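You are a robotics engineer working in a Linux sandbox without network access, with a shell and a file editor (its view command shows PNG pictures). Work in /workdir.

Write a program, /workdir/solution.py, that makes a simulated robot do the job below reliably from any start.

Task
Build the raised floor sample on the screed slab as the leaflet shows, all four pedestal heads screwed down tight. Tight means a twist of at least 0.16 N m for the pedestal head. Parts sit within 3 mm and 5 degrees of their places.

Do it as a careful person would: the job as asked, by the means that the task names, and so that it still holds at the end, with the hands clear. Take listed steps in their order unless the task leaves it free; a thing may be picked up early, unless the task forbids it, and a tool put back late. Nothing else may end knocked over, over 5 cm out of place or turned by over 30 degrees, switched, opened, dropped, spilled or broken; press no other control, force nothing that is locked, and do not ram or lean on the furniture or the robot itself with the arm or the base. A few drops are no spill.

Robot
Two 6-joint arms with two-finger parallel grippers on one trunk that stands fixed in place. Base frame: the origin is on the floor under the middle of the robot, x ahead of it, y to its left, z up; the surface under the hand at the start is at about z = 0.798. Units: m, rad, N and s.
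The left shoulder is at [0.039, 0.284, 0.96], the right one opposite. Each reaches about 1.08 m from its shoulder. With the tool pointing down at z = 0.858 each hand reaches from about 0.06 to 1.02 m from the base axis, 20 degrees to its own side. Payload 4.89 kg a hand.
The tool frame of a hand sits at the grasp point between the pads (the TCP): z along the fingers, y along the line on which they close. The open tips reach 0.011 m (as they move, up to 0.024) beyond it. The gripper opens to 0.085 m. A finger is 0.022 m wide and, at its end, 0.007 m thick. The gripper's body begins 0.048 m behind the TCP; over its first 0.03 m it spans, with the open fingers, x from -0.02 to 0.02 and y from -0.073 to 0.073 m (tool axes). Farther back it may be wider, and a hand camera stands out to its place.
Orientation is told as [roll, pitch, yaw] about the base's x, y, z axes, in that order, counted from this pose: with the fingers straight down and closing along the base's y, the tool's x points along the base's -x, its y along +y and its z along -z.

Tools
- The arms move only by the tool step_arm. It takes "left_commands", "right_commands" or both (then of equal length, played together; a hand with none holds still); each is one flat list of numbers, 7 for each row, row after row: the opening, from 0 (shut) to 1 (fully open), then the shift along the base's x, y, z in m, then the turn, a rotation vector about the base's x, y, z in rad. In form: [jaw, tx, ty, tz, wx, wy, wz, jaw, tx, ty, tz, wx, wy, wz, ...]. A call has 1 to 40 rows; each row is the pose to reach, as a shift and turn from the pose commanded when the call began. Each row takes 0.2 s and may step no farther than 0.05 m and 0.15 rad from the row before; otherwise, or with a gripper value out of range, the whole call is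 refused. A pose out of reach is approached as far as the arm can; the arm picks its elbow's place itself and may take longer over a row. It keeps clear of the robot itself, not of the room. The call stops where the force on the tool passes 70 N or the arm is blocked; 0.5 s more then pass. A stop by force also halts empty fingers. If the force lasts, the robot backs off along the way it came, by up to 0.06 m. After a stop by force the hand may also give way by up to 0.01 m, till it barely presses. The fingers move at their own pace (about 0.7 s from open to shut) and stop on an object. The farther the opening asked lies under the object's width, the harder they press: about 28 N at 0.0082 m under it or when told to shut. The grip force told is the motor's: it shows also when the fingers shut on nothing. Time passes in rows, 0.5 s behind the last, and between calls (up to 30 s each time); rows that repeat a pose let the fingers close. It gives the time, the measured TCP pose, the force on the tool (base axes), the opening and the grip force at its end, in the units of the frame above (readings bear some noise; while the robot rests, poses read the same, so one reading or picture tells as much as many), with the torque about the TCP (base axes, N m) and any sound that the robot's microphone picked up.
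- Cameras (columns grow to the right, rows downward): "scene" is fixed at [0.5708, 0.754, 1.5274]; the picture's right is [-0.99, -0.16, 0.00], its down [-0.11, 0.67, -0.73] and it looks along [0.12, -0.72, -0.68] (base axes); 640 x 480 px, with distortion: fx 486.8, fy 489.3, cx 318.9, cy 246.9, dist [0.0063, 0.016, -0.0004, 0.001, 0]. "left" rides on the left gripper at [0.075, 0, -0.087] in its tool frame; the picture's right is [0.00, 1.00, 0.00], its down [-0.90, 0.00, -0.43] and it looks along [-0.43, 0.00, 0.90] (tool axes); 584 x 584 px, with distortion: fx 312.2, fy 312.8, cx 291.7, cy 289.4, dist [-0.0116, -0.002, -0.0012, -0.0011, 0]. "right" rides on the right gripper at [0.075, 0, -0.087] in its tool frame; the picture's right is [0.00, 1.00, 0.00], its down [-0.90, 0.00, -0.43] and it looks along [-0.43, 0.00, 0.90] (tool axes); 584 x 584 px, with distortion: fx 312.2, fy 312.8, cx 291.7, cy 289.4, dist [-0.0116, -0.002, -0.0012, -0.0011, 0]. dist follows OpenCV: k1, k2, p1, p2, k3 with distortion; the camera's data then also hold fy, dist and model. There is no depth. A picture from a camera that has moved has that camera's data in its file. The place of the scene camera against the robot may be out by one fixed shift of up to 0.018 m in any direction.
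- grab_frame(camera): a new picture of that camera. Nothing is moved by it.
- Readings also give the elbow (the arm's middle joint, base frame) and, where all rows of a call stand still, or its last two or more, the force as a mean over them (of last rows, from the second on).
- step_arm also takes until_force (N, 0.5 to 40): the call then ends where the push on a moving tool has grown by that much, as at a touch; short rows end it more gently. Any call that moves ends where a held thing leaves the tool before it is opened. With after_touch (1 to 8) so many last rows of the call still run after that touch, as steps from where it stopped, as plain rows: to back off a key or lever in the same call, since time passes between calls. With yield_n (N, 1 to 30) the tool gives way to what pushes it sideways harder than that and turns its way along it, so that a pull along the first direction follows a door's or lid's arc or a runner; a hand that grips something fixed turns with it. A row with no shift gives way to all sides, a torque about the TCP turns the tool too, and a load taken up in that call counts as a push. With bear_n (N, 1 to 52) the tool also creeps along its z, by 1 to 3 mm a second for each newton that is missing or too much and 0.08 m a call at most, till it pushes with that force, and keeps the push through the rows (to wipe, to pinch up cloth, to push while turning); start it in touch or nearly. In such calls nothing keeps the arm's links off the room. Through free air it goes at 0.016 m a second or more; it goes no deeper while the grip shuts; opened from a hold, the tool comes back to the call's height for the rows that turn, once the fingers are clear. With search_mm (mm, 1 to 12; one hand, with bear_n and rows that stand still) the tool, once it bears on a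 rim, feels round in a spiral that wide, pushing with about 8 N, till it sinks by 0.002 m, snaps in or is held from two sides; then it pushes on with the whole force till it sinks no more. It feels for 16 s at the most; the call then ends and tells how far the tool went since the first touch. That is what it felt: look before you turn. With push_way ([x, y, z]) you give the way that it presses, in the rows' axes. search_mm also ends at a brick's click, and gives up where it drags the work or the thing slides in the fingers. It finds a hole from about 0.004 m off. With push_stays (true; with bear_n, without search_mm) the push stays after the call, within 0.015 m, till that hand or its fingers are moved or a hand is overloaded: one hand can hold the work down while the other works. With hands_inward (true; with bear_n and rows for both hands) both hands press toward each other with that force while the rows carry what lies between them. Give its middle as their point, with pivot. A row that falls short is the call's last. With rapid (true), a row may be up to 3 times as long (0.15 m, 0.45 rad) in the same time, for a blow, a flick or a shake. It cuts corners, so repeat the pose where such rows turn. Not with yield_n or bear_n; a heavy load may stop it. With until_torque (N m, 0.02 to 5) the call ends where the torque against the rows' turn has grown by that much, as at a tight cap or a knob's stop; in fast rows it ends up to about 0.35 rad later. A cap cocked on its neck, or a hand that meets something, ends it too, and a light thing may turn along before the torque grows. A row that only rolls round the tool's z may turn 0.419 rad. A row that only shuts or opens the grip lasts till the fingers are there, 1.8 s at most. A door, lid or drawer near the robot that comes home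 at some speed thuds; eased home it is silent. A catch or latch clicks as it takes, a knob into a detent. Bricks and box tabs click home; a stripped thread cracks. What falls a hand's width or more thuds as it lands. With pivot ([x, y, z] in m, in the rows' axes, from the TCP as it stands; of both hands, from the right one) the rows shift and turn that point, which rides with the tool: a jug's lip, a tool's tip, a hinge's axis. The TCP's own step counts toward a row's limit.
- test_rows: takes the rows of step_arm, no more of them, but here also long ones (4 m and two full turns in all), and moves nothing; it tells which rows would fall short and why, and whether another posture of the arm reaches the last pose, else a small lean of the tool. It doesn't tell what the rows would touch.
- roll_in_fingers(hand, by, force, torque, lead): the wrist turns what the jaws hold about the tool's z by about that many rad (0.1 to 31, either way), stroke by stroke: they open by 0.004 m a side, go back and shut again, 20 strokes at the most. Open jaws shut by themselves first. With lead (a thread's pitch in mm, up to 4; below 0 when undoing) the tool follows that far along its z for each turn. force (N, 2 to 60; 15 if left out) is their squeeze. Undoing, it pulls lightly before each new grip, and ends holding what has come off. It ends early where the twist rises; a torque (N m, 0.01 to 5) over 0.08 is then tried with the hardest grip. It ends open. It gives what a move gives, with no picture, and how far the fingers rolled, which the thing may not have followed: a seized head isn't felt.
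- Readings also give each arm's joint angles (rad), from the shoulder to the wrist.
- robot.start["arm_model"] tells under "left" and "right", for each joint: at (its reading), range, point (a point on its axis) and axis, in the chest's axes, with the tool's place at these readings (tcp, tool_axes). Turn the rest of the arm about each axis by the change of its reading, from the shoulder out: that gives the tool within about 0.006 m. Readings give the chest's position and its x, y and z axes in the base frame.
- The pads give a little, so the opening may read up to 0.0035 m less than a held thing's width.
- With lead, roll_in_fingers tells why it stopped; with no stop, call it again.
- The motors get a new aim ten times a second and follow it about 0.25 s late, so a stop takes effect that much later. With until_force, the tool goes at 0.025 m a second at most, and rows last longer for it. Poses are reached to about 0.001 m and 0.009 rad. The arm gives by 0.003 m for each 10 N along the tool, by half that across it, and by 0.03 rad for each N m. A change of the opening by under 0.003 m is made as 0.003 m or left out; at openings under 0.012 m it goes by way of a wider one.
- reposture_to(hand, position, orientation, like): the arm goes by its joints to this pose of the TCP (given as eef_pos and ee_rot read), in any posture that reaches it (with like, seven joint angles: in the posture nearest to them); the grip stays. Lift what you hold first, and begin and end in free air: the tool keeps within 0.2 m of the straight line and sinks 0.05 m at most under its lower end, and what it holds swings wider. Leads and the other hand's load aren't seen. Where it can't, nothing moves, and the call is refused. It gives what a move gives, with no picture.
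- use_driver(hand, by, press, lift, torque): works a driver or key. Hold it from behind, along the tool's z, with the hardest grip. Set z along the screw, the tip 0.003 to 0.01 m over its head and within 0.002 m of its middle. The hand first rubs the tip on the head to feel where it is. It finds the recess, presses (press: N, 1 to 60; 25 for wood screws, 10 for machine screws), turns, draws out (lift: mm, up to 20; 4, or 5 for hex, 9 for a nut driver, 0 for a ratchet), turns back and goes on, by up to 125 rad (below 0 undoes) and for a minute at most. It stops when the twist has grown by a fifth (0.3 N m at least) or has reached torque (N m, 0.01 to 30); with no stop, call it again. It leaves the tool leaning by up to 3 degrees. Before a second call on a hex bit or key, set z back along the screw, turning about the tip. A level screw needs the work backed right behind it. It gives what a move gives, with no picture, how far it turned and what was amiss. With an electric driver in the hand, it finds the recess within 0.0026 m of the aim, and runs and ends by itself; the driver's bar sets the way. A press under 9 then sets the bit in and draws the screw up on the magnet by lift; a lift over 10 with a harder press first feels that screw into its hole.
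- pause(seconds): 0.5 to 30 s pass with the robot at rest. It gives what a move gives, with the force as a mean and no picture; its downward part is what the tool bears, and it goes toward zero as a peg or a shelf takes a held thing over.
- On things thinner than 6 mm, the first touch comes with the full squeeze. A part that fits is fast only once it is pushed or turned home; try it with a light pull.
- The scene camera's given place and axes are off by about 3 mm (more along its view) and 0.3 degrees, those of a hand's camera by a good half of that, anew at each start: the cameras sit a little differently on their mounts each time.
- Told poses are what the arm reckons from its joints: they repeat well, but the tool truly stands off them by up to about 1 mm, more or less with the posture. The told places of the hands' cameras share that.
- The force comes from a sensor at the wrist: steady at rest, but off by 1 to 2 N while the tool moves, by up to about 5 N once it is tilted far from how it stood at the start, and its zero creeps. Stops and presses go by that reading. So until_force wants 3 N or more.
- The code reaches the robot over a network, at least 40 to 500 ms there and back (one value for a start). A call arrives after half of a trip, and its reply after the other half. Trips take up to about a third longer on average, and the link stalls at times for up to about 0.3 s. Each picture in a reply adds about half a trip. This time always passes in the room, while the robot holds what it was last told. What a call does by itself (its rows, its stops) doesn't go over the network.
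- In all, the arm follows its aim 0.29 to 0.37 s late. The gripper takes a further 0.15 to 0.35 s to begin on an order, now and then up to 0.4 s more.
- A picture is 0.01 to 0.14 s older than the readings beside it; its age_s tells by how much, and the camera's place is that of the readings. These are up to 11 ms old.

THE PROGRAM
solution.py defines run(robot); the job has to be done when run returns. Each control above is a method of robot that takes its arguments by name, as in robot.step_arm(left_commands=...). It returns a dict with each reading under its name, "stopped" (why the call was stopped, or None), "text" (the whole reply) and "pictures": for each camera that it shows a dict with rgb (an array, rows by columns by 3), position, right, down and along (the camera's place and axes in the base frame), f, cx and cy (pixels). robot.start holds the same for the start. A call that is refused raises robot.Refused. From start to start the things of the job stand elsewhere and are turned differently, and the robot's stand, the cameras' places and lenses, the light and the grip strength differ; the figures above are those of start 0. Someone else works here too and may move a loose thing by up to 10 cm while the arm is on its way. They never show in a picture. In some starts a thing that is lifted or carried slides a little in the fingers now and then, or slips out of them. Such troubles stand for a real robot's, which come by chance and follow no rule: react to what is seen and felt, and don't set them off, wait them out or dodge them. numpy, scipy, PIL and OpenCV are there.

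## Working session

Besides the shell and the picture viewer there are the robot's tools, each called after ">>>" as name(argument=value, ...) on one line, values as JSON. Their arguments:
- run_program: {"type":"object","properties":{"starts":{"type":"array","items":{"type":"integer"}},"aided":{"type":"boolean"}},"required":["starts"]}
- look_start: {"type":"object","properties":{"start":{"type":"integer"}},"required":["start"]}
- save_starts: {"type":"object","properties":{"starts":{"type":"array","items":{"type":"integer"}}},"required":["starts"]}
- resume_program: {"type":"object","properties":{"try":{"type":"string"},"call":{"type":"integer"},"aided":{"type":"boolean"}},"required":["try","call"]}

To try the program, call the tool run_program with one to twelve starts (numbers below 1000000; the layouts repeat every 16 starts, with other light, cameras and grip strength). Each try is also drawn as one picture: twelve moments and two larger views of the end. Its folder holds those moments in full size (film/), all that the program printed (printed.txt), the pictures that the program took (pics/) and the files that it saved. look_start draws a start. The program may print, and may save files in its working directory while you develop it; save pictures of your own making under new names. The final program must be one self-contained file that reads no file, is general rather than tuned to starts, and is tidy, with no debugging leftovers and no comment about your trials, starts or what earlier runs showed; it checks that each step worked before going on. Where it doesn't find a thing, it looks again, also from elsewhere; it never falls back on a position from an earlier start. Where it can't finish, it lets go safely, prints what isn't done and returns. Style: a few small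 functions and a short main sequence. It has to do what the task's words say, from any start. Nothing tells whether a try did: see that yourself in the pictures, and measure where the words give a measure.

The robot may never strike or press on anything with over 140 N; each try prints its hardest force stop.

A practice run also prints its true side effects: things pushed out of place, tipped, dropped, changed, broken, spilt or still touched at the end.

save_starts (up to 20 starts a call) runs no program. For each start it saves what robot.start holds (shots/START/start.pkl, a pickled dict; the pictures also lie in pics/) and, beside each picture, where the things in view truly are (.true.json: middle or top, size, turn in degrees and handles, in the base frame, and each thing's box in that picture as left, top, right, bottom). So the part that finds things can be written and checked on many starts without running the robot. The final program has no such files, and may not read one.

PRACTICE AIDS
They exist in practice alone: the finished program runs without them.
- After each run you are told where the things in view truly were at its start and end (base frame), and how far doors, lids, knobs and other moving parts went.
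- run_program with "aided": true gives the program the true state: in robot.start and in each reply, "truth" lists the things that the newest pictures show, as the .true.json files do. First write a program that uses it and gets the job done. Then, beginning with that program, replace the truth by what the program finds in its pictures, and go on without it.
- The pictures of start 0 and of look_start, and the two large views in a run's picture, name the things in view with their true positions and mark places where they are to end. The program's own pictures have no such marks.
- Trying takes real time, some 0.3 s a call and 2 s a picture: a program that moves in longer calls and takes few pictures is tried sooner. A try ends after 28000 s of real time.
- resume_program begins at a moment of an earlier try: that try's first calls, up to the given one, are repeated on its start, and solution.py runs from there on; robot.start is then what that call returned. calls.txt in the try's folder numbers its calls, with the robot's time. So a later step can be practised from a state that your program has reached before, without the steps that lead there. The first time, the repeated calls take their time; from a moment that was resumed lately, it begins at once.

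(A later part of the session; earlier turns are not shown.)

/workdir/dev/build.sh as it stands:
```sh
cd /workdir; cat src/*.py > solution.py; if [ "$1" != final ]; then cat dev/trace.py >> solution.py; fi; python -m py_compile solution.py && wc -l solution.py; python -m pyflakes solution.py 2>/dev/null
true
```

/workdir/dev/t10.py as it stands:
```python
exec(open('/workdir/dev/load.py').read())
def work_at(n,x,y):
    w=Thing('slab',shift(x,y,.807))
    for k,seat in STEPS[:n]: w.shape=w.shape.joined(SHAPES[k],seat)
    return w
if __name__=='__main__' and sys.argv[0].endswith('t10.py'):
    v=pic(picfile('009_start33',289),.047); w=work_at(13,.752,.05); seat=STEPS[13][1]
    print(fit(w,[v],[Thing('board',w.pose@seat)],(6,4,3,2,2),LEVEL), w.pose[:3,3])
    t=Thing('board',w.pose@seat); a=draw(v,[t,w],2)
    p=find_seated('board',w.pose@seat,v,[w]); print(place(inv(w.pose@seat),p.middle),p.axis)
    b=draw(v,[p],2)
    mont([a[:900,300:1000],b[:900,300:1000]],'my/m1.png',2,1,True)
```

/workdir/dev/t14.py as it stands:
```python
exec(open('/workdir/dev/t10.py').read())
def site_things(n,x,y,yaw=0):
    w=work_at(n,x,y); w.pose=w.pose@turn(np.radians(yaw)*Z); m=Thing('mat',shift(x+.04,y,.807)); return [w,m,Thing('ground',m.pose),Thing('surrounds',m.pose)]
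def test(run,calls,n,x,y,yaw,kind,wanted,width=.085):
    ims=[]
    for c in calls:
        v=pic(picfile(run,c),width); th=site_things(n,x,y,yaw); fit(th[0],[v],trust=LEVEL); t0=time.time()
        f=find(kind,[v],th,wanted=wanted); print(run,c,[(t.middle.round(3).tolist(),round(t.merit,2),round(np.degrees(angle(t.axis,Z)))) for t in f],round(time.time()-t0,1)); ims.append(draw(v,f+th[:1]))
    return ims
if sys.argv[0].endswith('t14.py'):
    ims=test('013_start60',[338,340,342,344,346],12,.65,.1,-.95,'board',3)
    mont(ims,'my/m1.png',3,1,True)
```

```bash
cd /workdir; cat src/30_arm.py src/35_plan.py
```

```text
# ---------------------------------------------------------------- the arms

BALL = np.array([0.06 * np.array([np.sin(b) * np.cos(a), np.sin(b) * np.sin(a), -np.cos(b)])
                 for b in (0, 0.4, 0.8, 1.2, 1.6) for a in np.linspace(0, 2 * np.pi, 1 + int(12 * b), endpoint=False)])


def above(T, height):
    """A tool pose drawn back as nearly upward as the pads can slide."""
    way = Z - T[2, 1] * T[:3, 1]
    return shift(height * way / way[2]) @ T


class Arm:
    """One arm: its readings, its reach and its moves."""

    def __init__(self, robot, side):
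        self.robot, self.side = robot, side
        model = robot.start["arm_model"][side]
        point, axis = np.array(model["point"]), np.array(model["axis"])
        self.base = point[0] + robot.start["chest position"]
        self.offset = (point[6] - point[0]) @ axis[1]
        self.span = sum(norm(np.cross(point[b] - point[a], axis[1])) for a, b in ((1, 3), (3, 4)))
        self.link = abs((point[6] - point[5]) @ axis[5])
        self.hand = abs((model["tcp"] - point[5]) @ axis[6])
        self.read(robot.start)
        self.jaw = self.width
        self.lens = inv(self.pose) @ camera_pose(robot.start["pictures"][side])
        self.mount = np.eye(4)              # the camera's true pose in its told one
        self.start = self.pose
        self.home = shift(0.42, 0.52 * np.sign(self.base[1]), 1.1) @ DOWN       # where it waits for the other
        self.misses = []                    # tool poses that didn't work

    def read(self, reply):
        get = lambda name: reply[f"{self.side}_{name}"]
        R = np.eye(4)
        R[:3, :3] = Rotation.from_euler("xyz", get("ee_rot")).as_matrix()
        self.pose = shift(get("eef_pos")) @ R @ DOWN
        self.width = get("gripper_width")
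        return reply

    def call(self, control, **arguments):
        try:
            return self.read(control(**arguments))
        except self.robot.Refused as refusal:
            raise Snag(f"the robot refused a move ({refusal})")

    def snap(self):
        view = View(self.robot.grab_frame(camera=self.side)["pictures"][self.side], self)
        self.pose = view.hand.pose
        return view

    def posture(self, T):
        """A tool pose as shoulder pan, wrist reach and height, and wrist pitch, tilt and roll."""
        w = T[:3, 3] - self.hand * T[:3, 2] - self.base
        pan = heading(w) - np.arcsin(np.clip(self.offset / norm(w[:2]), -1, 1))
        R = (turn(-pan * Z) @ T @ DOWN)[:3, :3]
        pitch, tilt, roll = np.arctan2(R[0, 2], R[2, 2]), -np.arcsin(R[1, 2]), np.arctan2(R[1, 0], R[1, 1])
        out = w[0] * np.cos(pan) + w[1] * np.sin(pan) - self.link * np.cos(pitch)
        return np.array([pan, out, w[2] + self.link * np.sin(pitch), pitch, tilt, roll])

    def wrist(self, posture):
        pan, out, up, pitch = posture[:4]
        return shift(self.base) @ turn(pan * Z) @ shift(out, self.offset, up) @ turn(pitch * Y)

    def tool(self, posture):
        tilt, roll = posture[4:]
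        return (self.wrist(posture) @ shift(self.link * X) @ turn(tilt * X) @ turn(roll * Z)
                @ shift(-self.hand * Z) @ DOWN)

    def spare(self, T):
        """How much reach is left at this pose; below zero it can't be taken."""
        _, out, up, pitch, tilt, roll = self.posture(T)
        if abs(roll) > 2.9 or abs(tilt) > 1.25 or not -1.2 < pitch < 0.9 or out < 0.2:
            return -1.0
        return self.span - 0.003 - np.hypot(out, up)

    def body(self, T, opening):
        """Points all over the hand, the wrist and the forearm at this pose."""
        wrist = self.wrist(self.posture(T))
        joints = np.array([place(T, -0.19 * Z), place(T, -self.hand * Z), wrist[:3, 3], place(wrist, -self.offset * Y)])
        joints = np.vstack([joints, 0.6 * joints[-1] + 0.4 * self.base])
        balls = np.vstack([np.linspace(a, b, 4) for a, b in zip(joints, joints[1:])])
        return np.vstack([place(T, gripper(round(1000 * opening)).skin), place(T, FITTINGS.skin),
                          (balls[:, None] + BALL).reshape(-1, 3)])

    def line(self, start, goal, step):
        """The rows of a straight move."""
        d, w = goal[:3, 3] - start[:3, 3], rotvec(goal @ inv(start))
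        n = int(max(norm(d) / step, norm(w) / 0.12)) + 1
        return [shift(start[:3, 3] + d * k) @ turn(w * k) @ shift(-start[:3, 3]) @ start
                for k in np.arange(1, n + 1) / n]

    def arc(self, start, goal, step=1.0):
        """The rows of a move that stays within the arm's reach and the wrist's range."""
        a, b = self.posture(start), self.posture(goal)
        n = 1
        while True:
            rows = [start] + [self.tool(a + (b - a) * k) for k in np.arange(1, n + 1) / n]
            if all(norm(q[:3, 3] - p[:3, 3]) < 0.046 * step and norm(rotvec(q @ inv(p))) < 0.14 * step
                   for p, q in zip(rows, rows[1:])):
                return rows[1:]
            n += 1 + n // 8

    def play(self, rows, **options):
        """Goes through these tool poses; tells whether the move was stopped."""
        origin = self.pose
        while rows:
            turns = [rotvec(T @ inv(origin)) for T in rows[:40]]
            n = next((k for k, w in enumerate(turns) if norm(w) > 2.9), len(turns))
            flat = [float(v) for T, w in zip(rows[:n], turns)
                    for v in (np.clip(self.jaw / OPEN, 0, 1), *(T[:3, 3] - origin[:3, 3]), *w)]
            if self.call(self.robot.step_arm, **{f"{self.side}_commands": flat}, **options)["stopped"]:
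                return True
            origin, rows = rows[n - 1], rows[n:]
        return False

    def feel(self, near, goal):
        """Goes to a pose by way of one near it, slowly at the end, and stops at a touch."""
        self.play(self.arc(self.pose, near, 0.4) + [near] + self.line(near, goal, 0.003) + [goal], until_force=5)

    def press(self, force, **options):
        self.play([self.pose] * 6, bear_n=force, push_way=[0, 0, -1], **options)

    def grip(self, opening):
        self.jaw = opening
        self.play([self.pose] * 2)

    def raised(self, T, height):
        """This pose lifted to a height, and drawn in as far as the reach demands."""
        posture = self.posture(shift(max(height - T[2, 3], 0) * Z) @ T)
        posture[1] = min(posture[1], np.sqrt((self.span - 0.01) ** 2 - posture[2] ** 2))
        return self.tool(posture)

    def hover(self, T):
        """Where the hand waits over a grip."""
        return self.raised(above(T, 0.06), 0)

    def travel(self, goal, clear, pace):
        """Goes up till the way is clear, across, and down to a pose."""
        for height in np.arange(min(self.pose[2, 3], goal[2, 3]), 1.2, 0.02):
            up, over = self.raised(self.pose, height), self.raised(goal, height)
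            if all(map(clear, [up] + self.arc(up, over, 0.4))):
                break
        stops = [self.pose, up, over, goal]
        self.play([T for a, b in zip(stops, stops[1:]) if apart(a, b) > 0.0005 for T in self.arc(a, b, pace) + [b]])

    def viewpoint(self, target, distance, yaw=0.0, lean=0.0):
        """A pose from which the camera looks down on a point, leaning and turning as the reach demands."""
        away = heading(target - self.base)
        for spin, pitch in product((yaw, 0), sorted(np.arange(-0.7, 1.0, 0.05), key=lambda p: abs(p - lean))):
            T = (shift(target) @ turn(away * Z) @ turn(-pitch * Y) @ turn(spin * Z) @ DOWN
                 @ shift(0.14 * distance, 0, -distance) @ shift(-CAMERA))
            if self.spare(T) > 0.01:
                return T
        return self.raised(self.pose, 1.05)


# ---------------------------------------------------------------- choosing grips

class Relief:
    """How high things stand on the table, as maps on which they are widened more and more."""

    CORNER, SIZE = np.array([0.0, -0.9]), np.array([1400, 1800])      # a cell is 1 mm
    CRAMP = (np.inf, 2.5, 1.0, 0.3, 0.0)

    def __init__(self, things):
        heights = np.full(self.SIZE, TABLE_Z, np.float32)
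        patches = [(place(t.pose, p), 0.002 * (t.kind != "mat")) for t in things if t.kind != "ground"
                   for p in t.shape.patches]
        for top, points in sorted(((p[:, 2].max() + extra, p) for p, extra in patches), key=lambda e: e[0]):
            cv2.fillConvexPoly(heights, cv2.convexHull(np.ascontiguousarray(self.cells(points)[:, ::-1])), top)
        self.maps = []
        for widen in (2, 2, 3, 4):
            heights = cv2.dilate(heights, cv2.getStructuringElement(cv2.MORPH_ELLIPSE, (2 * widen + 1,) * 2))
            self.maps.append(heights)

    def cells(self, points):
        return np.clip(np.rint((points[:, :2] - self.CORNER) * 1000), 0, self.SIZE - 1).astype(np.int32)

    def height(self, points, level=0):
        return self.maps[level][tuple(self.cells(points).T)]

    def cramp(self, points):
        """The cost of how closely these points pass things; infinite where they meet one."""
        cells = tuple(self.cells(points).T)
        return self.CRAMP[sum((points[:, 2] > heights[cells]).all() for heights in self.maps)]

    def rests(self, kind, count=2):
        """Poses in which a part can be put down on free, level ground within reach of both arms."""
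        half = np.abs(SHAPES[kind].points[:, :2]).max(0) + 0.05
        area = np.array(list(product(*(np.linspace(-h, h, int(h / 0.004)) for h in half), [0])))
        spots = sorted(product(np.arange(0.36, 0.8, 0.02), np.arange(-0.4, 0.4, 0.02)),
                       key=lambda s: np.hypot(s[0] - 0.54, s[1] / 2))
        poses = []
        for spot, yaw in product(spots, (0,) if kind in ROUND else (np.pi / 2, 0)):
            T = shift(*spot, 0) @ turn(yaw * Z)
            if len(poses) < count and all(apart(T, P @ shift(-P[2, 3] * Z)) > 0.08 for P in poses):
                heights = self.height(place(T, area))
                if np.ptp(heights) < 0.001 and heights[0] < TABLE_Z + MAT_THICKNESS + 0.002:
                    poses.append(shift(heights[0] * Z) @ T)
        return np.array([P @ spin for P in poses for spin in spins(kind)]).reshape(-1, 4, 4)


@lru_cache(None)
def spins(kind):
    """The turns about its axis that leave a part looking the same."""
    count = 24 if kind in ROUND else 2
    return np.array([turn(2 * np.pi * k / count * Z) for k in range(count)])


# the turns by which parts that can't be stood up at once are put down: on their side, or so that they fall flat
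TIPPED = {"head": np.pi / 2 * Y, "batten": np.pi / 2 * X, "board": 0.9 * X}

Hold = namedtuple("Hold", "cost pose width")        # pose: the tool's, in the part's frame


def make_hold(cost, spec, lean, skew=0.0, along=0.0, floor=-1.0, frame=np.eye(4)):
    """A way to hold a part that keeps the finger tips at least floor over the part's underside."""
    tip = tip_reach(spec.width)
    corners = np.array(list(product(both(0.011), both(spec.width / 2 + 0.012), [tip])))
    T = shift(along, 0, spec.hub) @ turn(lean * Y) @ turn(skew * X) @ DOWN @ shift((spec.bite - tip) * Z)
    return Hold(cost, frame @ shift(max(floor - place(T, corners)[:, 2].min(), 0) * Z) @ T, spec.width)


def head_holds(spec):
    return ([make_hold(0, spec, lean) for lean in np.radians(np.arange(-150, 151, 7.5))]
            + [make_hold(2, HEAD_PIN, lean) for lean in np.radians(both(*range(30, 91, 10)))])


def pad_holds(spec):
    return [make_hold(min(6 * lean ** 2, 3) + 250 * (floor - 0.0015), spec, lean, floor=floor)
            for lean in both(0, 0.13, 0.26, 0.4, 0.55, 1.0, 1.4) for floor in (0.0015, 0.003, 0.0045)]


def bar_holds(spec, half):
    """A board or batten is held across its width; one that lies on its side, across its thickness."""
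    upright = [make_hold(10 * lean ** 2 + 600 * along ** 2 + 100 * skew ** 2 + 60 * high,
                         spec, lean, skew, along, spec.hub - spec.bite + high)
               for lean in both(0, 0.1, 0.2, 0.35) for along in both(0, 0.02, 0.04)
               for skew, high in [(0, 0.006)] + [(skew, 0) for skew in both(0, 0.08, 0.15, 0.22)]]
    edge = spec._replace(width=2 * half[2], hub=half[1], bite=0.011)
    return upright + [make_hold(4 + 10 * lean ** 2 + 600 * along ** 2, edge, lean, along=along,
                                frame=shift(half[2] * Z) @ turn(roll * X))
                      for lean in both(0, 0.2, 0.35) for along in both(0.021, 0.063) for roll in both(np.pi / 2)]


def peg_holds():
    return [make_hold(3, BATTEN_PEG, lean, floor=0.0255, frame=turn(np.pi / 2 * Z))
            for lean in np.radians(both(50, 60, 70))]


@lru_cache(None)
def holds(kind):
    """The ways to hold a part, the best first."""
    spec = PARTS[kind]
    ways = (head_holds(spec) if kind == "head" else
            pad_holds(spec) if kind == "pad" else
            bar_holds(spec, SHAPES[kind].halves[0]) + (peg_holds() if kind == "batten" else []))
    return sorted(ways, key=lambda hold: hold.cost)


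Choice = namedtuple("Choice", "cost arm tool opening width part hold", defaults=(np.inf,) + (None,) * 6)


def cheapest(*choices):
    return min(choices, key=lambda choice: choice.cost)


def best_pose(arm, tools, relief, width, rise, plays=(0.008,), slack=0.0, most_roll=2.9):
    """Of these tool poses, the one that the arm takes most easily and with most room.

    It has to come straight down from rise over the pose, with the fingers open by one of the plays."""
    lean, slant = np.arccos(np.clip(-tools[:, 2, 2], -1, 1)), np.abs(tools[:, 2, 1])
    turned = np.arccos(np.clip(((tools[:, :3, :3] * arm.pose[:3, :3]).sum((1, 2)) - 1) / 2, -1, 1))
    costs = 0.5 * lean ** 2 + 5 * slant ** 2 + 0.1 * turned + 0.15 * (turned > 0.1)
    costs[(lean > 1.4) | (slant > 0.72)] = np.inf
    best = Choice()
    for k in np.argsort(costs):
        if costs[k] >= best.cost:
            break
        T = tools[k]
        spare, roll = min(arm.spare(T), arm.spare(above(T, rise))), abs(arm.posture(T)[5])
        if spare < 0 or roll > most_roll or any(apart(T, miss) < 0.02 for miss in arm.misses):
            continue
        cost = costs[k] + 0.04 * roll + 40 * max(0.015 - spare, 0)
        for narrow, play in enumerate(plays):
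            path = [above(T, slack + h) for h in ((0, 0.012, 0.025, 0.04) if slant[k] > 0.03 else (0,))]
            if cost + narrow < best.cost:
                cramp = max(relief.cramp(arm.body(P, width + play)) for P in path)
                best = cheapest(best, Choice(cost + narrow + cramp, arm, T, width + play, width))
    return best


def squared(part):
    """A round part's pose, spun so that its y axis is level."""
    up = part.pose[2, :3]
    return part.pose @ turn(heading(up) * Z) if part.kind in ROUND else part.pose


def seat_pose(arm, kind, hold, seat, relief):
    """A part goes on only when held from above: otherwise the camera can't tell how it sits in the fingers."""
    spec = PARTS[kind]
    if angle(hold[:3, 2], -Z) > 0.45:
        return Choice()
    return best_pose(arm, seat @ spins(kind) @ hold, relief, spec.width, spec.pin + 0.008, slack=spec.slack)


def rest_pose(arm, kind, hold, rests, relief):
    """How to put a part down upright; one that can't be stood up is put down tipped, its top not turned away."""
    choice = best_pose(arm, rests @ hold, relief, PARTS[kind].width, 0.015, slack=0.003)
    if choice.arm or kind not in TIPPED:
        return choice
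    tips = [turn(sign * TIPPED[kind]) for sign in (-1, 1)]
    poses = np.vstack([rests @ shift(-place(T, SHAPES[kind].skin)[:, 2].min() * Z) @ T for T in tips])
    choice = best_pose(arm, poses[poses[:, 0, 2] < 0.5] @ hold, relief, PARTS[kind].width, 0.015, slack=0.003)
    return choice._replace(cost=choice.cost + DETOUR)


def best_grip(arms, parts, things, seat=None):
    """The best way to pick up one of these parts, so that it can go on to the seat, or else to a rest."""
    best = Choice()
    for part in parts:
        kind, relief = part.kind, Relief([t for t in things if t is not part])
        rests = relief.rests(kind)
        for arm, hold in product(arms, holds(kind)):
            if hold.cost >= best.cost:
                continue
            width = hold.width + 0.03 * abs(hold.pose[2, 1])
            grip = best_pose(arm, squared(part) @ spins(kind) @ hold.pose, relief, width, 0.015, (0.016, 0.009))
            cost = hold.cost + grip.cost + 0.3 * (apart(arm.pose, arm.home) < 0.02) + 0.6 * (part.sharp is not arm)
            if cost < best.cost:
                onward = np.inf if seat is None else seat_pose(arm, kind, hold.pose, seat, relief).cost
                if onward > DETOUR and cost + DETOUR < best.cost:
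                    onward = DETOUR + rest_pose(arm, kind, hold.pose, rests, relief).cost
                best = cheapest(best, grip._replace(cost=cost + onward, width=hold.width, part=part, hold=hold.pose))
    return best
```

```bash
cd /workdir; cat src/40_site.py
```

```text
# ---------------------------------------------------------------- the job

class Site:
    """The robot, and what it knows of the things on the table."""

    def __init__(self, robot):
        self.arms = [Arm(robot, side) for side in ("left", "right")]
        self.robot, self.arm = robot, self.arms[0]
        self.work, self.fixed = None, []    # the slab with all that is built on it; the mat and the surrounds
        self.loose, self.held = [], None
        self.hold = np.eye(4)               # the tool's pose in the frame of the held part
        self.lost = []                      # where parts were that are no longer there
        self.surveys, self.work_seen = 0, False
        self.left_over = Counter(kind for kind, _ in STEPS)

    @property
    def things(self):
        return [self.work] * bool(self.work) + self.fixed + self.loose

    @property
    def missing(self):
        return self.left_over.total() - len(self.loose)

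    # moving

    def go(self, arm, goal):
        """Takes an arm to a pose, over everything on the table; the other arm gets out of the way first."""
        for other in self.arms:
            if other is not arm and goal is not arm.home and apart(other.pose, other.home) > 0.02:
                self.go(other, other.home)
        self.arm, relief = arm, Relief(self.things)
        floor = TABLE_Z + (0.055 if self.work else 0.16)
        load = place(inv(self.hold), self.held.shape.skin) if self.held else np.zeros((0, 3))

        def clear(T):
            points = np.vstack([arm.body(T, max(arm.width, arm.jaw)), place(T, load)])
            return (points[:, 2] > np.maximum(relief.height(points, -1), floor) + 0.008).all()

        arm.travel(goal, clear, 0.6 if self.held else 1.0)
        self.check_grip()
        if apart(arm.pose, goal) > 0.01:
            arm.misses.append(goal)
            raise Snag(f"the {arm.side} arm didn't get there")

    def rise(self):
        self.arm.play(self.arm.arc(self.arm.pose, self.arm.hover(self.arm.pose), 0.5))

    def check_grip(self):
        part = self.held
        if part and self.arm.width < EMPTY:
            self.held = None
            self.lost.append(np.r_[self.arm.pose[:2, 3], TABLE_Z])
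            self.rise()
            raise Snag(f"the {part.kind} has slipped out")

    def let_go(self):
        arm, kind = self.arm, self.held.kind
        self.loose.append(Thing(kind, arm.pose @ inv(self.hold)))
        self.held = None
        arm.grip(min(max(arm.width, PARTS[kind].width) + 0.008, OPEN))
        self.rise()

    # looking

    def survey(self):
        """Looks over the whole table with both hands, from other places each time, and lists what lies there."""
        views, near, aside = [], self.surveys % 3, self.surveys % 2
        self.surveys += 1
        for arm in self.arms:
            arm.jaw = OPEN
            for x, y in ((0.48, 0.14), (0.48, 0.42), (0.68, 0.42), (0.88, 0.42), (0.88, 0.14), (0.68, 0.14)):
                target = np.array([x - 0.05 * near, (y - 0.09 * aside) * np.sign(arm.base[1]), TABLE_Z])
                self.go(arm, arm.viewpoint(target, 0.35, 0.7 * near - heading(target - arm.base)))
                views.append(arm.snap())
        if not self.work or fit(self.work, views, trust=LEVEL) < 0.3:
            self.find_slab(views)
        self.loose, self.lost, self.work_seen = [], [], True
        for kind, count in sorted((+self.left_over).items(), key=lambda item: list(PARTS).index(item[0])):
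            self.loose += find(kind, views, self.things, wanted=count)[:count]

    def get_bearings(self):
        for _ in range(4):
            with tolerating_snags():
                return self.survey()
        raise Stuck("the table can't be surveyed")

    def find_slab(self, views):
        slabs = find("slab", views, [])
        if not slabs:
            raise Snag("the slab isn't to be seen")
        pose = slabs[0].pose
        pose = shift(*pose[:2, 3], TABLE_Z + MAT_THICKNESS) @ turn(heading(pose[:3, 0]) * Z)
        if self.work:
            self.work.pose = pose
            return
        slab, close = Thing("slab", pose), []
        for arm in self.arms[::-1]:
            for yaw, lean in ((0, 0.6), (0, 0), (1.6, 0), (2.7, 0), (-1.6, 0.1)):
                self.go(arm, arm.viewpoint(slab.middle, CLOSE, yaw, lean))
                close.append(arm.snap())
        calibrate(slab, views + close, self.arms)
        mat = Thing("mat", slab.pose @ shift(0.04, 0, 0))
        fit(mat, views, [slab], (16, 10, 6, 4, 2), LEVEL)
        self.work, self.fixed = slab, [mat, Thing("ground", mat.pose), Thing("surrounds", mat.pose)]

    def look(self, arm, pose):
        """Takes a picture from a pose, and lets what it shows replace what was known of the parts in view."""
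        self.go(arm, pose)
        view = arm.snap()
        for part in self.loose:
            part.sharp = None
        for kind in +self.left_over:
            old = [p for p in self.loose if p.kind == kind and view.shows(p, self.things)]
            self.loose = [p for p in self.loose if p not in old]
            unseen = [p for p in self.loose if p.kind == kind]
            new = find(kind, [view], self.things, old, self.left_over[kind] - len(unseen))
            for part in new:
                part.sharp = arm if norm(part.middle - view.eye) < CLOSE and view.shows(part, self.things) else None
            self.lost += [p.middle for p in old if not any(map(p.overlaps, new))]
            unseen.sort(key=lambda p: -gap(p.middle, new))
            known = sorted(new + unseen, key=lambda p: -(p.merit if p in new else PARTS[kind].least + 0.15))
            self.loose = [p for p in self.loose if p.kind != kind] + known[:self.left_over[kind]]

    def look_down(self, spot, distance, yaw=0.0):
        arm = min(self.arms, key=lambda a: norm(a.base - spot) - 0.15 * (a is self.arm))
        arm.jaw = OPEN
        self.look(arm, arm.viewpoint(spot, distance, yaw))

    def look_for_lost(self):
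        """Looks from higher up, and then all over the table, for parts that have gone missing."""
        spots, self.lost = self.lost[-2:], []
        for (distance, yaw), spot in product(((0.3, 0), (0.3, 1.6), (0.38, -1.2)), spots):
            if self.missing:
                self.look_down(spot, distance, yaw)
        if spots and self.missing or not self.work_seen:
            self.survey()
        self.lost = []

    def measure_work(self, views, others):
        work = self.work.moved(np.eye(4))
        self.work_seen = fit(work, views, self.loose + others, trust=LEVEL) > 0.2
        if self.work_seen:
            self.work = work

    def measure_held(self):
        """Makes sure that the part is still in the fingers, and sees how it sits there."""
        self.check_grip()
        arm, part = self.arm, self.held
        view = arm.snap()
        part.pose = arm.pose @ inv(self.hold)
        find_held(part, view, [self.work])
        self.hold = inv(part.pose) @ arm.pose
        return view

    def misfit(self, part, seat):
        """How far the part's holes are beside, and over, where they belong."""
        holes = np.outer(PARTS[part.kind].holes, X)
        found = place(inv(self.work.pose @ seat) @ part.pose, holes)
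        beside = min(norm((found - h)[:, :2], axis=1).max() for h in (holes, -holes))
        return beside if angle(part.axis, Z) < 0.15 else np.inf, found[:, 2].max()

    def inspect(self, kind, seat, enough):
        """How high over its seat a part stands on the pins there; None if the pictures show none.

        Unless that is low enough at first sight, it is looked at from other sides as well."""
        views, height = [], None
        for yaw, lean in ((None, 0), (0, 0.5), (1.6, 0.1)):
            pose = self.work.pose @ seat
            if yaw is not None:
                self.go(self.arm, self.arm.viewpoint(pose[:3, 3], 0.22, yaw, lean))
            views.append(self.arm.snap())
            self.measure_work(views, [Thing(kind, pose)])
            part = find_seated(kind, self.work.pose @ seat, views, [self.work])
            height = self.misfit(part, seat)[1] if part and self.misfit(part, seat)[0] < 0.0025 else None
            if height is not None and height < enough:
                break
        if height is not None:
            self.loose = [p for p in self.loose if p.kind != kind or self.misfit(p, seat)[0] > 0.01]
        return height

    # handling

    def brink(self, part):
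        """How far a part would have to roll to drop off the mat, from where it would run on a long way."""
        if abs(part.axis[2]) > 0.2 or part.skin[:, 2].min() < TABLE_Z + MAT_THICKNESS / 2:
            return np.inf
        mat, steps = self.fixed[0], np.linspace(-0.07, 0.07, 71)
        line = place(inv(mat.pose), part.middle + np.outer(steps, np.cross(part.axis, Z)))
        return min(abs(steps[(abs(line) > mat.shape.halves)[:, :2].any(1)]), default=np.inf)

    def candidates(self, kind):
        """Groups of parts to pick up: what lies on things, what may roll away, the rest, what is in their way."""
        mine = [p for p in self.loose if p.kind == kind]
        perched = [p for p in self.loose if any(map(p.lies_on, [self.work] + self.loose))]
        yield from ([p] for p in sorted(perched, key=lambda p: -p.middle[2]))
        yield from ([p] for p in sorted(mine, key=self.brink) if self.brink(p) < np.inf)
        yield mine
        for part in mine:
            gaps = {p: p.distance(part.skin).min() for p in self.loose if p.kind != kind}
            near = sorted((p for p in gaps if gaps[p] < 0.045), key=gaps.get)
            if near and best_grip(self.arms, [part], [t for t in self.things if t not in near]).part:
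                yield from ([p] for p in near)

    def choose(self, kind, seat):
        """The grip to take next, if there is one."""
        for parts in filter(None, self.candidates(kind)):
            goal = self.work.pose @ seat if parts[0].kind == kind else None
            choice = best_grip(self.arms, parts, self.things, goal)
            if choice.part:
                return choice
        return None

    def fetch(self, kind, seat):
        """Finds the next part, looks at it from close by and picks it up."""
        last_survey = self.surveys + 3
        for round_ in range(1, 10):
            self.look_for_lost()
            choice = self.choose(kind, seat)
            if not choice and self.surveys >= last_survey:
                raise Stuck(f"no {kind} can be found that the fingers can get at")
            if not choice:
                self.survey()
                continue
            arm, part, hover = choice.arm, choice.part, choice.arm.hover(choice.tool)
            sure = part.sharp is arm and (part.merit > PARTS[part.kind].fair or round_ > 6)
            if sure and (1 < round_ and apart(arm.pose, hover) < 0.03 or 3 < round_):
                self.grasp(choice)
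                self.loose.remove(part)
                self.held, self.hold = part, choice.hold
                self.rise()
                self.measure_held()
                return
            arm.jaw = choice.opening
            self.look(arm, hover if round_ < 4 or round_ % 2 else arm.viewpoint(part.middle, 0.2, 0.8 * round_ - 4))
        raise Snag(f"no {kind} can be seen well enough to grip it")

    def grasp(self, choice):
        arm, tool, part = choice.arm, choice.tool, choice.part
        arm.jaw, part.sharp = choice.opening, None
        self.go(arm, arm.hover(tool))
        arm.feel(above(tool, 0.015), tool)
        if norm((arm.pose - tool)[:3, 3]) > 0.004:
            arm.misses.append(tool)
            self.rise()
            raise Snag(f"the fingers met something over the {part.kind}")
        arm.grip(0)
        if not max(choice.width - 0.007, EMPTY) < arm.width < choice.width + 0.004:
            arm.grip(choice.opening)
            self.rise()
            self.loose = [p for p in self.loose if p is not part]
            self.lost.append(part.middle)
            raise Snag(f"the fingers missed the {part.kind}")

    def set_aside(self):
        """Puts the held part down on free table."""
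        arm, kind, relief = self.arm, self.held.kind, Relief(self.things)
        for _ in range(3):
            rest, hold = rest_pose(arm, kind, self.hold, relief.rests(kind, 4), relief), self.hold
            if not rest.arm:
                raise Snag(f"there is no room to put the {kind} down")
            self.go(arm, arm.hover(rest.tool))
            self.measure_held()
            if apart(hold, self.hold) < 0.008:
                break
        tool = rest.tool @ inv(hold) @ self.hold
        arm.feel(shift(0.012 * Z) @ tool, shift(-0.008 * Z) @ tool)
        self.check_grip()
        self.let_go()

    def set_on(self, seat):
        """Sets the held part on its pins and lets it go; tells whether it could go on as it is held."""
        arm, part, spec = self.arm, self.held, PARTS[self.held.kind]
        for _ in range(7):
            choice = seat_pose(arm, part.kind, self.hold, self.work.pose @ seat, Relief(self.things))
            if choice.cost > DETOUR:
                return False
            over = shift((spec.pin + 0.008) * Z) @ choice.tool
            if apart(arm.pose, over) > 0.012:
                self.go(arm, over)
                self.measure_work([self.measure_held()], [part])
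                if not self.work_seen:
                    return False
                continue
            arm.feel(over, shift(-0.001 * Z) @ choice.tool)
            for least, search in ((0.002, {}), (max(spec.slack - 0.001, 0.004), {"search_mm": 4})):
                if (arm.pose - choice.tool)[2, 3] > least:
                    arm.press(6, **search)
            self.measure_work([self.measure_held()], [part])
            beside, height = self.misfit(part, seat)
            if beside < 0.0025 and height < max(spec.slack, 0.003):
                self.let_go()
                return True
            self.rise()
        return False

    def bring(self, kind, seat):
        """Brings a part to a seat, putting it or what is in its way aside first where that is needed."""
        for _ in range(8):
            if not self.held:
                self.fetch(kind, seat)
            if self.held.kind == kind and self.set_on(seat):
                return
            self.set_aside()
        raise Snag(f"no {kind} can be brought to its seat")

    def approach(self, kind, seat, poses, width, **limits):
        """Takes the better placed hand over a part on the work; gives the grip as seen from there."""
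        tools, relief = self.work.pose @ seat @ poses, Relief(self.things)
        grips = [best_pose(arm, tools, relief, width, 0.015, (0.016,), **limits) for arm in self.arms]
        grip = min(grips, key=lambda g: g.cost + 0.4 * (g.arm is not self.arm))
        if not grip.arm:
            raise Snag(f"no arm reaches the {kind}")
        grip.arm.jaw, tool = grip.opening, inv(self.work.pose) @ grip.tool
        self.go(grip.arm, grip.arm.hover(grip.tool))
        part = Thing(kind, self.work.pose @ seat)
        self.measure_work([grip.arm.snap()], [part])
        return grip._replace(tool=self.work.pose @ tool, part=part)

    def tighten(self, seat):
        """Grips the head that stands there from above, and screws it down."""
        upright = make_hold(0, PARTS["head"], 0).pose
        self.grasp(self.approach("head", seat, spins("head") @ upright, PARTS["head"].width, most_roll=1.2))
        arm = self.arm
        arm.press(6)
        for _ in range(4):
            end = arm.call(self.robot.roll_in_fingers, hand=arm.side, by=31, torque=TIGHT, lead=THREAD_PITCH)["stopped"]
            if end:
                break
        arm.jaw = arm.width
        self.rise()
        if "torque" not in str(end):
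            raise Snag("the head doesn't come tight")

    def push_home(self, kind, seat, height):
        """Presses a part that hangs on its pins down, with a finger tip on each side of each pin."""
        top = SHAPES[kind].halves[0, 2] * 2 + height + tip_reach(0.014)
        for x in PARTS[kind].holes:
            leans = [spin @ turn(lean * Y) @ DOWN for spin in spins(kind) for lean in (0, -0.25, 0.25)]
            grip = self.approach(kind, seat, shift(x, 0, top) @ np.array(leans), -0.002)
            self.arm.feel(shift(0.008 * Z) @ grip.tool, shift(-height * Z) @ grip.tool)
            self.arm.press(15)
            self.rise()

    def install(self, kind, seat):
        """Does one step of the leaflet; after a snag it goes on from how things then stand."""
        thread, driven = THREAD_LENGTH * (kind == "head"), False
        for attempt in range(10):
            with tolerating_snags():
                enough = 0.004 if driven else 0.0025 + thread
                height = self.inspect(kind, seat, enough) if attempt and not self.held else None
                if height is None:
                    if attempt and not self.lost and not self.held:
                        self.lost.append(place(self.work.pose, seat[:3, 3]))
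                    driven = False
                    self.bring(kind, shift(thread * Z) @ seat)
                elif height < enough and (driven or not thread):
                    self.work.shape = self.work.shape.joined(SHAPES[kind], seat)
                    self.left_over[kind] -= 1
                    return
                elif thread:
                    self.tighten(shift(np.clip(height, 0, thread) * Z) @ seat)
                    driven = True
                else:
                    self.push_home(kind, seat, height)
                    driven = True
        raise Stuck(f"the {kind} won't go on")

    def stand_back(self):
        """Puts down what is still held, and takes the hands clear."""
        with tolerating_snags():
            if self.held:
                self.set_aside()
        for arm in sorted(self.arms, key=lambda arm: arm is not self.arm):
            arm.home = arm.start
            with tolerating_snags():
                self.go(arm, arm.home)


def run(robot):
    site = Site(robot)
    try:
        site.get_bearings()
        for kind, seat in STEPS:
            site.install(kind, seat)
        print("The floor sample is built.")
    except Stuck as reason:
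        print(f"Stopped, since {reason}. Not fitted: {dict(+site.left_over)}")
    site.stand_back()
```

```bash
cd /workdir; bash dev/build.sh; cat dev/t15.py; cat dev/r5.sh; cat dev/t16.py; cat dev/arrange.py; cat dev/trace.py
```

```text
1553 solution.py
exec(open('/workdir/dev/t14.py').read())
def truth(run,call):
    f=open(f'/workdir/runs/{run}/truths.pkl','rb')
    while 1:
        n,t=pickle.load(f)
        if n==call: return t
NAME={'slab':'slab','head':'head','pad':'pad','batten':'batten','board':'floorboard'}
def case(run,calls,n,x,y,kind,wanted,width=.085):
    ims=[]
    for c in calls:
        v=pic(picfile(run,c),width); th=site_things(n,x,y,0); fit(th[0],[v],trust=LEVEL); t0=time.time()
        f=find(kind,[v],th,wanted=wanted); T=[np.array(t['centre']) for t in truth(run,c) if NAME[kind] in t['name']]
        print(run,c,[(round(min([norm(t.middle-p) for p in T]+[9])*1000),float(round(t.merit,2)),round(np.degrees(angle(t.axis,Z)))) for t in f],round(time.time()-t0,1),flush=True); ims.append(draw(v,f))
    return ims
if sys.argv[0].endswith('t15.py'):
    ims=case('013_start60',[338,340,342,344,346],12,.65,.1,'board',3)
    ims+=case('015_start71',[386,388,390],9,.802,-.05,'batten',1)
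    ims+=case('015_start72',[352],9,.603,.152,'batten',1)
    ims+=case('015_start75',[349,351,353,355,357,369,371,373],9,.752,.05,'batten',1)
    mont(ims,'my/m1.png',6,.5,True)
export OMP_NUM_THREADS=1; (python dev/t5.py 0 1 2 3 4 5 6 7 > my/o1 2>&1 &  python dev/t5.py 8 9 10 11 12 13 14 15 > my/o2 2>&1; wait); cat my/o1 my/o2 > my/o
grep -E "MISS|Error|line" my/o
for k in batten board pad head; do echo "== $k"; grep -E "$k.*FALSE" my/o | sort -k3,3nr | head -6;  grep -E "$k.*ok" my/o | sort -k3,3n | head -8; echo worst; grep -E "$k.*ok" my/o | sort -k8,8nr | head -4;  grep -E "$k.*ok" my/o | grep -vE " -?[012]deg"; grep -E "$k [0-9]+s" my/o | awk '{printf "%s ",$3}'; echo; done
exec(open('/workdir/dev/t15.py').read())
class FR:
    def __init__(s,k): s.start=pickle.load(open(f'/workdir/shots/{k%16}/start.pkl','rb'))
def arms_of(k):
    A=[Arm(FR(k),s) for s in('left','right')]
    for a in A: a.pose=a.home
    return A
def show(c,t0): print('  ',c.arm and (c.arm.side,round(c.cost,1),'lean',round(np.degrees(angle(c.tool[:3,2],-Z))),'slant',c.tool[2,1].round(2),'w',round(c.width,3),c.hold[:3,3].round(3)),round(time.time()-t0,1))
if sys.argv[0].endswith('t16.py'):
  for run,c,n,x,y,k in (('015_start71',390,9,.802,-.05,71),('015_start72',352,9,.603,.152,72)):
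    v=pic(picfile(run,c),.085); th=site_things(n,x,y,0); p=find('batten',[v],th,wanted=1)[0]; A=arms_of(k); print(run)
    for i in range(3):
        t0=time.time(); c=best_grip(A,[p],th+[p],th[0].pose@STEPS[n][1]); show(c,t0)
        if not c.arm: break
        rel=Relief(th); r=rest_pose(c.arm,'batten',c.hold,rel.rests('batten',4),rel); p=Thing('batten',r.tool@inv(c.hold)); print('    ->',p.middle.round(3),p.axis.round(2))
  th=site_things(11,.7,0,0); A=arms_of(0)
  for roll in (.4,.7,1.0,1.3,np.pi/2,-np.pi/2):
    T=turn(np.pi/2*Z)@turn(roll*X); p=Thing('board',shift(.65,.3,.807-place(T,SHAPES['board'].skin)[:,2].min())@T); print('board',roll)
    t0=time.time(); c=best_grip(A,[p],th+[p],th[0].pose@STEPS[11][1]); show(c,t0)
    if c.arm: rel=Relief(th); r=rest_pose(c.arm,'board',c.hold,rel.rests('board',4),rel); p=Thing('board',r.tool@inv(c.hold)); print('    ->',p.middle.round(3),p.axis.round(2))

# ======== development only: parts are set down gently in awkward places, and forgotten
_fetch = Site.fetch
_done = Counter()
def _arranging(s, kind, seat):
    _fetch(s, kind, seat)
    rng = _G.setdefault('rng', np.random.default_rng(int(abs(s.arms[0].lens[0, 3] * 1e7 + s.work.pose[0, 3] * 1e6))))
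    plan = _G.setdefault('plan', {'head': set(rng.permutation(4)[:2] + 1), 'pad': set(rng.permutation(4)[:2] + 1), 'batten': {1, 2}, 'board': set(rng.permutation(5)[:3] + 1)})
    n = s.left_over[kind]; arm = s.arm
    if s.held.kind != kind or n not in plan[kind] or angle(arm.pose[:3, 2], -Z) > .7: return
    plan[kind].remove(n)
    for _ in range(300):
        if kind == 'batten' and False:
            rests = Relief(s.things).rests(kind, 3)
            P = shift(0, 0, .03) @ rests[rng.integers(len(rests))] @ turn(rng.choice([-1, 1]) * 1.0 * X); T = P @ s.hold; deep = .03
        else:
            r = .1 if kind in ROUND else .2
            xy = s.work.pose[:2, 3] + rng.uniform(-r, r, 2)
            T = shift(*xy, 0) @ turn(rng.normal(0, .6) * Z) @ shift(-arm.pose[:3, 3]) @ arm.pose
            part = Thing(kind, T @ inv(s.hold)); rel = Relief(s.things); pts = np.vstack([part.skin, arm.body(T, arm.width + .008)])
            T = shift(((rel.height(pts) - pts[:, 2]).max() + .006) * Z) @ T; deep = .02
        if arm.spare(T) > .02 and arm.spare(shift(.06 * Z) @ T) > .01 and T[0, 3] < s.work.pose[0, 3] + .12: break
    s.go(arm, shift(.03 * Z) @ T)
    arm.feel(T, shift(-deep * Z) @ T)
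    arm.grip(min(arm.width + .008, OPEN))
    s.held = None; s.lost.append(np.r_[arm.pose[:2, 3], TABLE_Z]); s.rise()
    raise Snag(f'ARRANGED {kind} at {_r(T[:3, 3])}')
Site.fetch = _arranging
_wrap(Site, 'fetch', lambda o, *a: '')

_inspect = Site.inspect
def _pretend(s, kind, seat, enough):
    h = _inspect(s, kind, seat, enough)
    if h is not None and kind != 'head' and s.left_over[kind] == 2 and not _done[kind]:
        _done[kind] += 1; return .004
    return h
Site.inspect = _pretend


# ======== development tracing (not part of the final program)
import time as _time, traceback as _tb, pickle as _pk
_G = {'n': 0, 'truth': [], 'clock': 0}
_NAME = {'slab': 'slab', 'head': 'head', 'pad': 'pad', 'batten': 'batten', 'board': 'floorboard'}
_tf = open('truths.pkl', 'wb')
_log = open('log.txt', 'w')
def _say(*a):
    print(f"[{_G['n']} t{_G['clock']:.0f}]", *a, file=_log, flush=True)
def _r(v, k=1000): return np.round(np.array(v) * k, 1).tolist()
def _err(t):
    T = [x for x in _G['truth'] if _NAME[t.kind] in x['name']]
    if not T: return ''
    x = min(T, key=lambda x: norm(t.middle - x['centre']))
    m = t.middle if t.kind != 'slab' else place(t.pose, .025 * Z)
    return f" err {_r(m - x['centre'])} tilt {np.degrees(angle(t.axis, Z)):.0f}/{x['tilt']}"
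class _Robot:
    def __init__(s, r): s.r, s.start, s.Refused = r, r.start, r.Refused
    def __getattr__(s, name):
        def call(**kw):
            out = getattr(s.r, name)(**kw); _G['n'] += 1; _G['clock'] = out.get('clock', _G['clock'])
            if name == 'grab_frame':
                _pk.dump((_G['n'], out.get('truth')), _tf); _tf.flush()
                _G['truth'] = out.get('truth', []); _say('  snap', kw['camera'], _r(out['pictures'][kw['camera']]['position']))
            else:
                side = kw.get('hand') or ('left' if 'left_commands' in kw else 'right')
                opts = {k: v for k, v in kw.items() if 'commands' not in k}
                extra = [l[:150] for l in out['text'].split('\n') if not l.startswith(('left_', 'right_', 'chest', 'clock', 'truth', 'stopped')) and 'joints allow' not in l]
                if opts or out['stopped'] or extra:
                    _say('  ', name, side, opts, _r(out[side + '_eef_pos']), 'F', out[side + '_contact_force'], 'w', out[side + '_gripper_width'], str(out['stopped'])[:90], extra)
            return out
        return call
def _wrap(cls, name, after):
    f = getattr(cls, name) if cls else globals()[name]
    def g(*a, **k):
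        t0 = _time.process_time()
        try: out = f(*a, **k)
        except Snag as e:
            if not getattr(e, 'said', 0): _say('SNAG in', name, e); e.said = 1
            raise
        m = after(out, *a)
        if m: _say(name, m, f'({_time.process_time() - t0:.1f}s)')
        return out
    if cls: setattr(cls, name, g)
    else: globals()[name] = g
_D = lambda T: f"lean {np.degrees(angle(T[:3, 2], -Z)):.0f} slant {T[2, 1]:.2f}"
_wrap(Site, 'survey', lambda o, s, *a: f"slab {_r(s.work.pose[:3, 3])} {dict(Counter(p.kind for p in s.loose))}")
_wrap(Site, 'look', lambda o, s, *a: f"{dict(Counter(p.kind for p in s.loose))} lost {len(s.lost)} sharp {[p.kind + f' {p.merit:.2f}' for p in s.loose if p.sharp]}")
_wrap(Site, 'choose', lambda c, s, *a: f"{c.part.kind} {c.arm.side} cost {c.cost:.1f} at {_r(c.part.middle)} tilt {np.degrees(angle(c.part.axis, Z)):.0f} {_D(c.tool)} open {c.opening:.3f} hold {_r(c.hold[:3, 3])} {_err(c.part) if c.part.sharp else ''}" if c else 'NONE')
_wrap(Site, 'grasp', lambda o, s, c: f"w {c.arm.width} off {_r((c.arm.pose - c.tool)[:3, 3])}")
_wrap(None, 'find_held', lambda m, p, v, o: f"{m:.2f} in tool {_r(place(inv(v.hand.pose), p.middle))} axis {np.round(v.hand.pose[:3, :3].T @ p.axis, 2)} w {v.arm.width}{_err(p)}")
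_wrap(Site, 'measure_work', lambda o, s, v, ot: f"{s.work_seen} {support(s.work, v, s.loose + ot):.2f} {_r(s.work.pose[:3, 3])} yaw {np.degrees(heading(s.work.pose[:3, 0])):.2f}{_err(s.work)}")
_wrap(Site, 'misfit', lambda o, s, p, seat: f"{p.kind} {_r(o)}" if p is s.held else '')
_wrap(None, 'find_seated', lambda o, k, *a: f"{o.merit:.2f}{_err(o)}" if o else 'NOTHING')
_wrap(Site, 'inspect', lambda o, *a: f"height {o and round(o * 1000, 1)}")
_wrap(Site, 'set_on', lambda o, s, *a: 'done' if o else 'NOT AS HELD')
_wrap(Site, 'set_aside', lambda o, s: 'done')
_wrap(Site, 'push_home', lambda o, s, *a: 'done')
_wrap(Site, 'tighten', lambda o, s, *a: 'done')
_wrap(Site, 'go', lambda o, s, a, g: f"{a.side} off {apart(a.pose, g) * 1000:.1f} spare {a.spare(g):.3f}" if apart(a.pose, g) > .003 else '')
def _next(s):
    n = len(STEPS) - s.left_over.total()
    if n == len(STEPS): return ''
    k, seat = STEPS[n]; m = []
    for h in (0, .005, .01):
        t = Thing(k, shift(h * Z) @ s.work.pose @ seat); tl = .001 if k in ('head', 'pad') else .05
        m.append(fit(t, [_G['view']], [s.work], trust=(.0002, .0002, .005, tl, tl, tl)))
    return f'empty next seat {k} {max(m):.2f}'
_wrap(Arm, 'snap', lambda o, a: _G.update(view=o))
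_wrap(Site, 'install', lambda o, s, k, seat: f"======== {k} {dict(s.left_over)} {_next(s)}")
_run = run
def run(robot):
    try: _run(_Robot(robot))
    except Exception:
        _say(_tb.format_exc()); raise
    finally: _say('END cpu', round(_time.process_time()))
```

```bash
cd /workdir; (time python dev/t15.py) 2>&1 | tail -40; (time bash dev/r5.sh) 2>&1 | tail -40
```

```text
013_start60 338 [] 3.6
013_start60 340 [(3, 0.77, 0)] 2.6
013_start60 342 [(2, 0.86, 0)] 3.4
013_start60 344 [(231, 0.87, 26), (252, 0.71, 27)] 3.6
013_start60 346 [(3, 0.77, 1)] 3.9
015_start71 386 [(3, 0.6, 90)] 7.7
015_start71 388 [(2, 0.64, 89)] 7.9
015_start71 390 [(4, 0.58, 91)] 7.0
015_start72 352 [(3, 0.64, 90)] 5.2
015_start75 349 [(3, 0.68, 16)] 5.5
015_start75 351 [(3, 0.7, 16)] 3.0
015_start75 353 [(3, 0.71, 16)] 5.7
015_start75 355 [(3, 0.7, 15)] 5.4
015_start75 357 [(3, 0.75, 16)] 3.7
015_start75 369 [] 4.8
015_start75 371 [] 3.4
015_start75 373 [] 3.5

real	1m23.199s
user	1m23.229s
sys	0m0.163s
  4 board 0.81 n=0 gap -0.3  ok 1.8mm 1deg
  10 board 0.74 n=0 gap -0.6  ok 1.7mm -3deg
  10 board 0.74 n=0 gap -0.6  ok 1.7mm -3deg
  14 board 0.68 n=0 gap -0.6  ok 0.7mm -3deg
3s 3s 3s 3s 2s 2s 3s 2s 2s 2s 3s 3s 2s 3s 3s 2s 
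== pad
  2 pad 0.62 n=0 gap -0.5  ok 1.3mm -0deg
  14 pad 0.63 n=0 gap -0.4  ok 0.9mm -0deg
  2 pad 0.63 n=0 gap -0.5  ok 0.9mm 1deg
  6 pad 0.66 n=0 gap -0.6  ok 1.7mm -1deg
  10 pad 0.68 n=0 gap -0.3  ok 2.2mm -1deg
  12 pad 0.69 n=0 gap -0.6  ok 1.3mm -0deg
  13 pad 0.72 n=0 gap -0.4  ok 2.4mm -4deg
  9 pad 0.72 n=0 gap -0.1  ok 2.1mm 0deg
worst
  4 pad 0.74 n=0 gap -0.8  ok 2.7mm -1deg
  13 pad 0.72 n=0 gap -0.4  ok 2.4mm -4deg
  10 pad 0.68 n=0 gap -0.3  ok 2.2mm -1deg
  11 pad 0.81 n=0 gap -0.0  ok 2.2mm 0deg
  13 pad 0.72 n=0 gap -0.4  ok 2.4mm -4deg
1s 1s 1s 1s 1s 1s 1s 1s 1s 1s 1s 1s 1s 1s 1s 1s 
== head
  9 head 0.35 n=0 gap -0.6  ok 2.3mm -0deg
  1 head 0.40 n=0 gap -0.2  ok 2.1mm 1deg
  13 head 0.40 n=0 gap -0.1  ok 1.6mm 0deg
  9 head 0.40 n=0 gap -0.3  ok 1.4mm -1deg
  0 head 0.42 n=0 gap -0.2  ok 0.9mm 0deg
  0 head 0.42 n=0 gap -0.3  ok 1.0mm -2deg
  2 head 0.42 n=0 gap -0.2  ok 1.0mm -1deg
  11 head 0.43 n=0 gap -0.1  ok 1.3mm 0deg
worst
  11 head 0.47 n=0 gap -0.2  ok 2.4mm 0deg
  9 head 0.43 n=0 gap -0.2  ok 2.4mm -0deg
  9 head 0.35 n=0 gap -0.6  ok 2.3mm -0deg
  1 head 0.40 n=0 gap -0.2  ok 2.1mm 1deg
16s 18s 16s 15s 14s 12s 14s 16s 14s 15s 15s 16s 16s 17s 17s 15s 

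real	3m45.034s
user	7m20.268s
sys	0m1.138s
```

```bash
cd /workdir; grep -E "MISS|Error|FALSE" my/o | head; cat dev/t14.py
```

```text
exec(open('/workdir/dev/t10.py').read())
def site_things(n,x,y,yaw=0):
    w=work_at(n,x,y); w.pose=w.pose@turn(np.radians(yaw)*Z); m=Thing('mat',shift(x+.04,y,.807)); return [w,m,Thing('ground',m.pose),Thing('surrounds',m.pose)]
def test(run,calls,n,x,y,yaw,kind,wanted,width=.085):
    ims=[]
    for c in calls:
        v=pic(picfile(run,c),width); th=site_things(n,x,y,yaw); fit(th[0],[v],trust=LEVEL); t0=time.time()
        f=find(kind,[v],th,wanted=wanted); print(run,c,[(t.middle.round(3).tolist(),round(t.merit,2),round(np.degrees(angle(t.axis,Z)))) for t in f],round(time.time()-t0,1)); ims.append(draw(v,f+th[:1]))
    return ims
if sys.argv[0].endswith('t14.py'):
    ims=test('013_start60',[338,340,342,344,346],12,.65,.1,-.95,'board',3)
    mont(ims,'my/m1.png',3,1,True)
```

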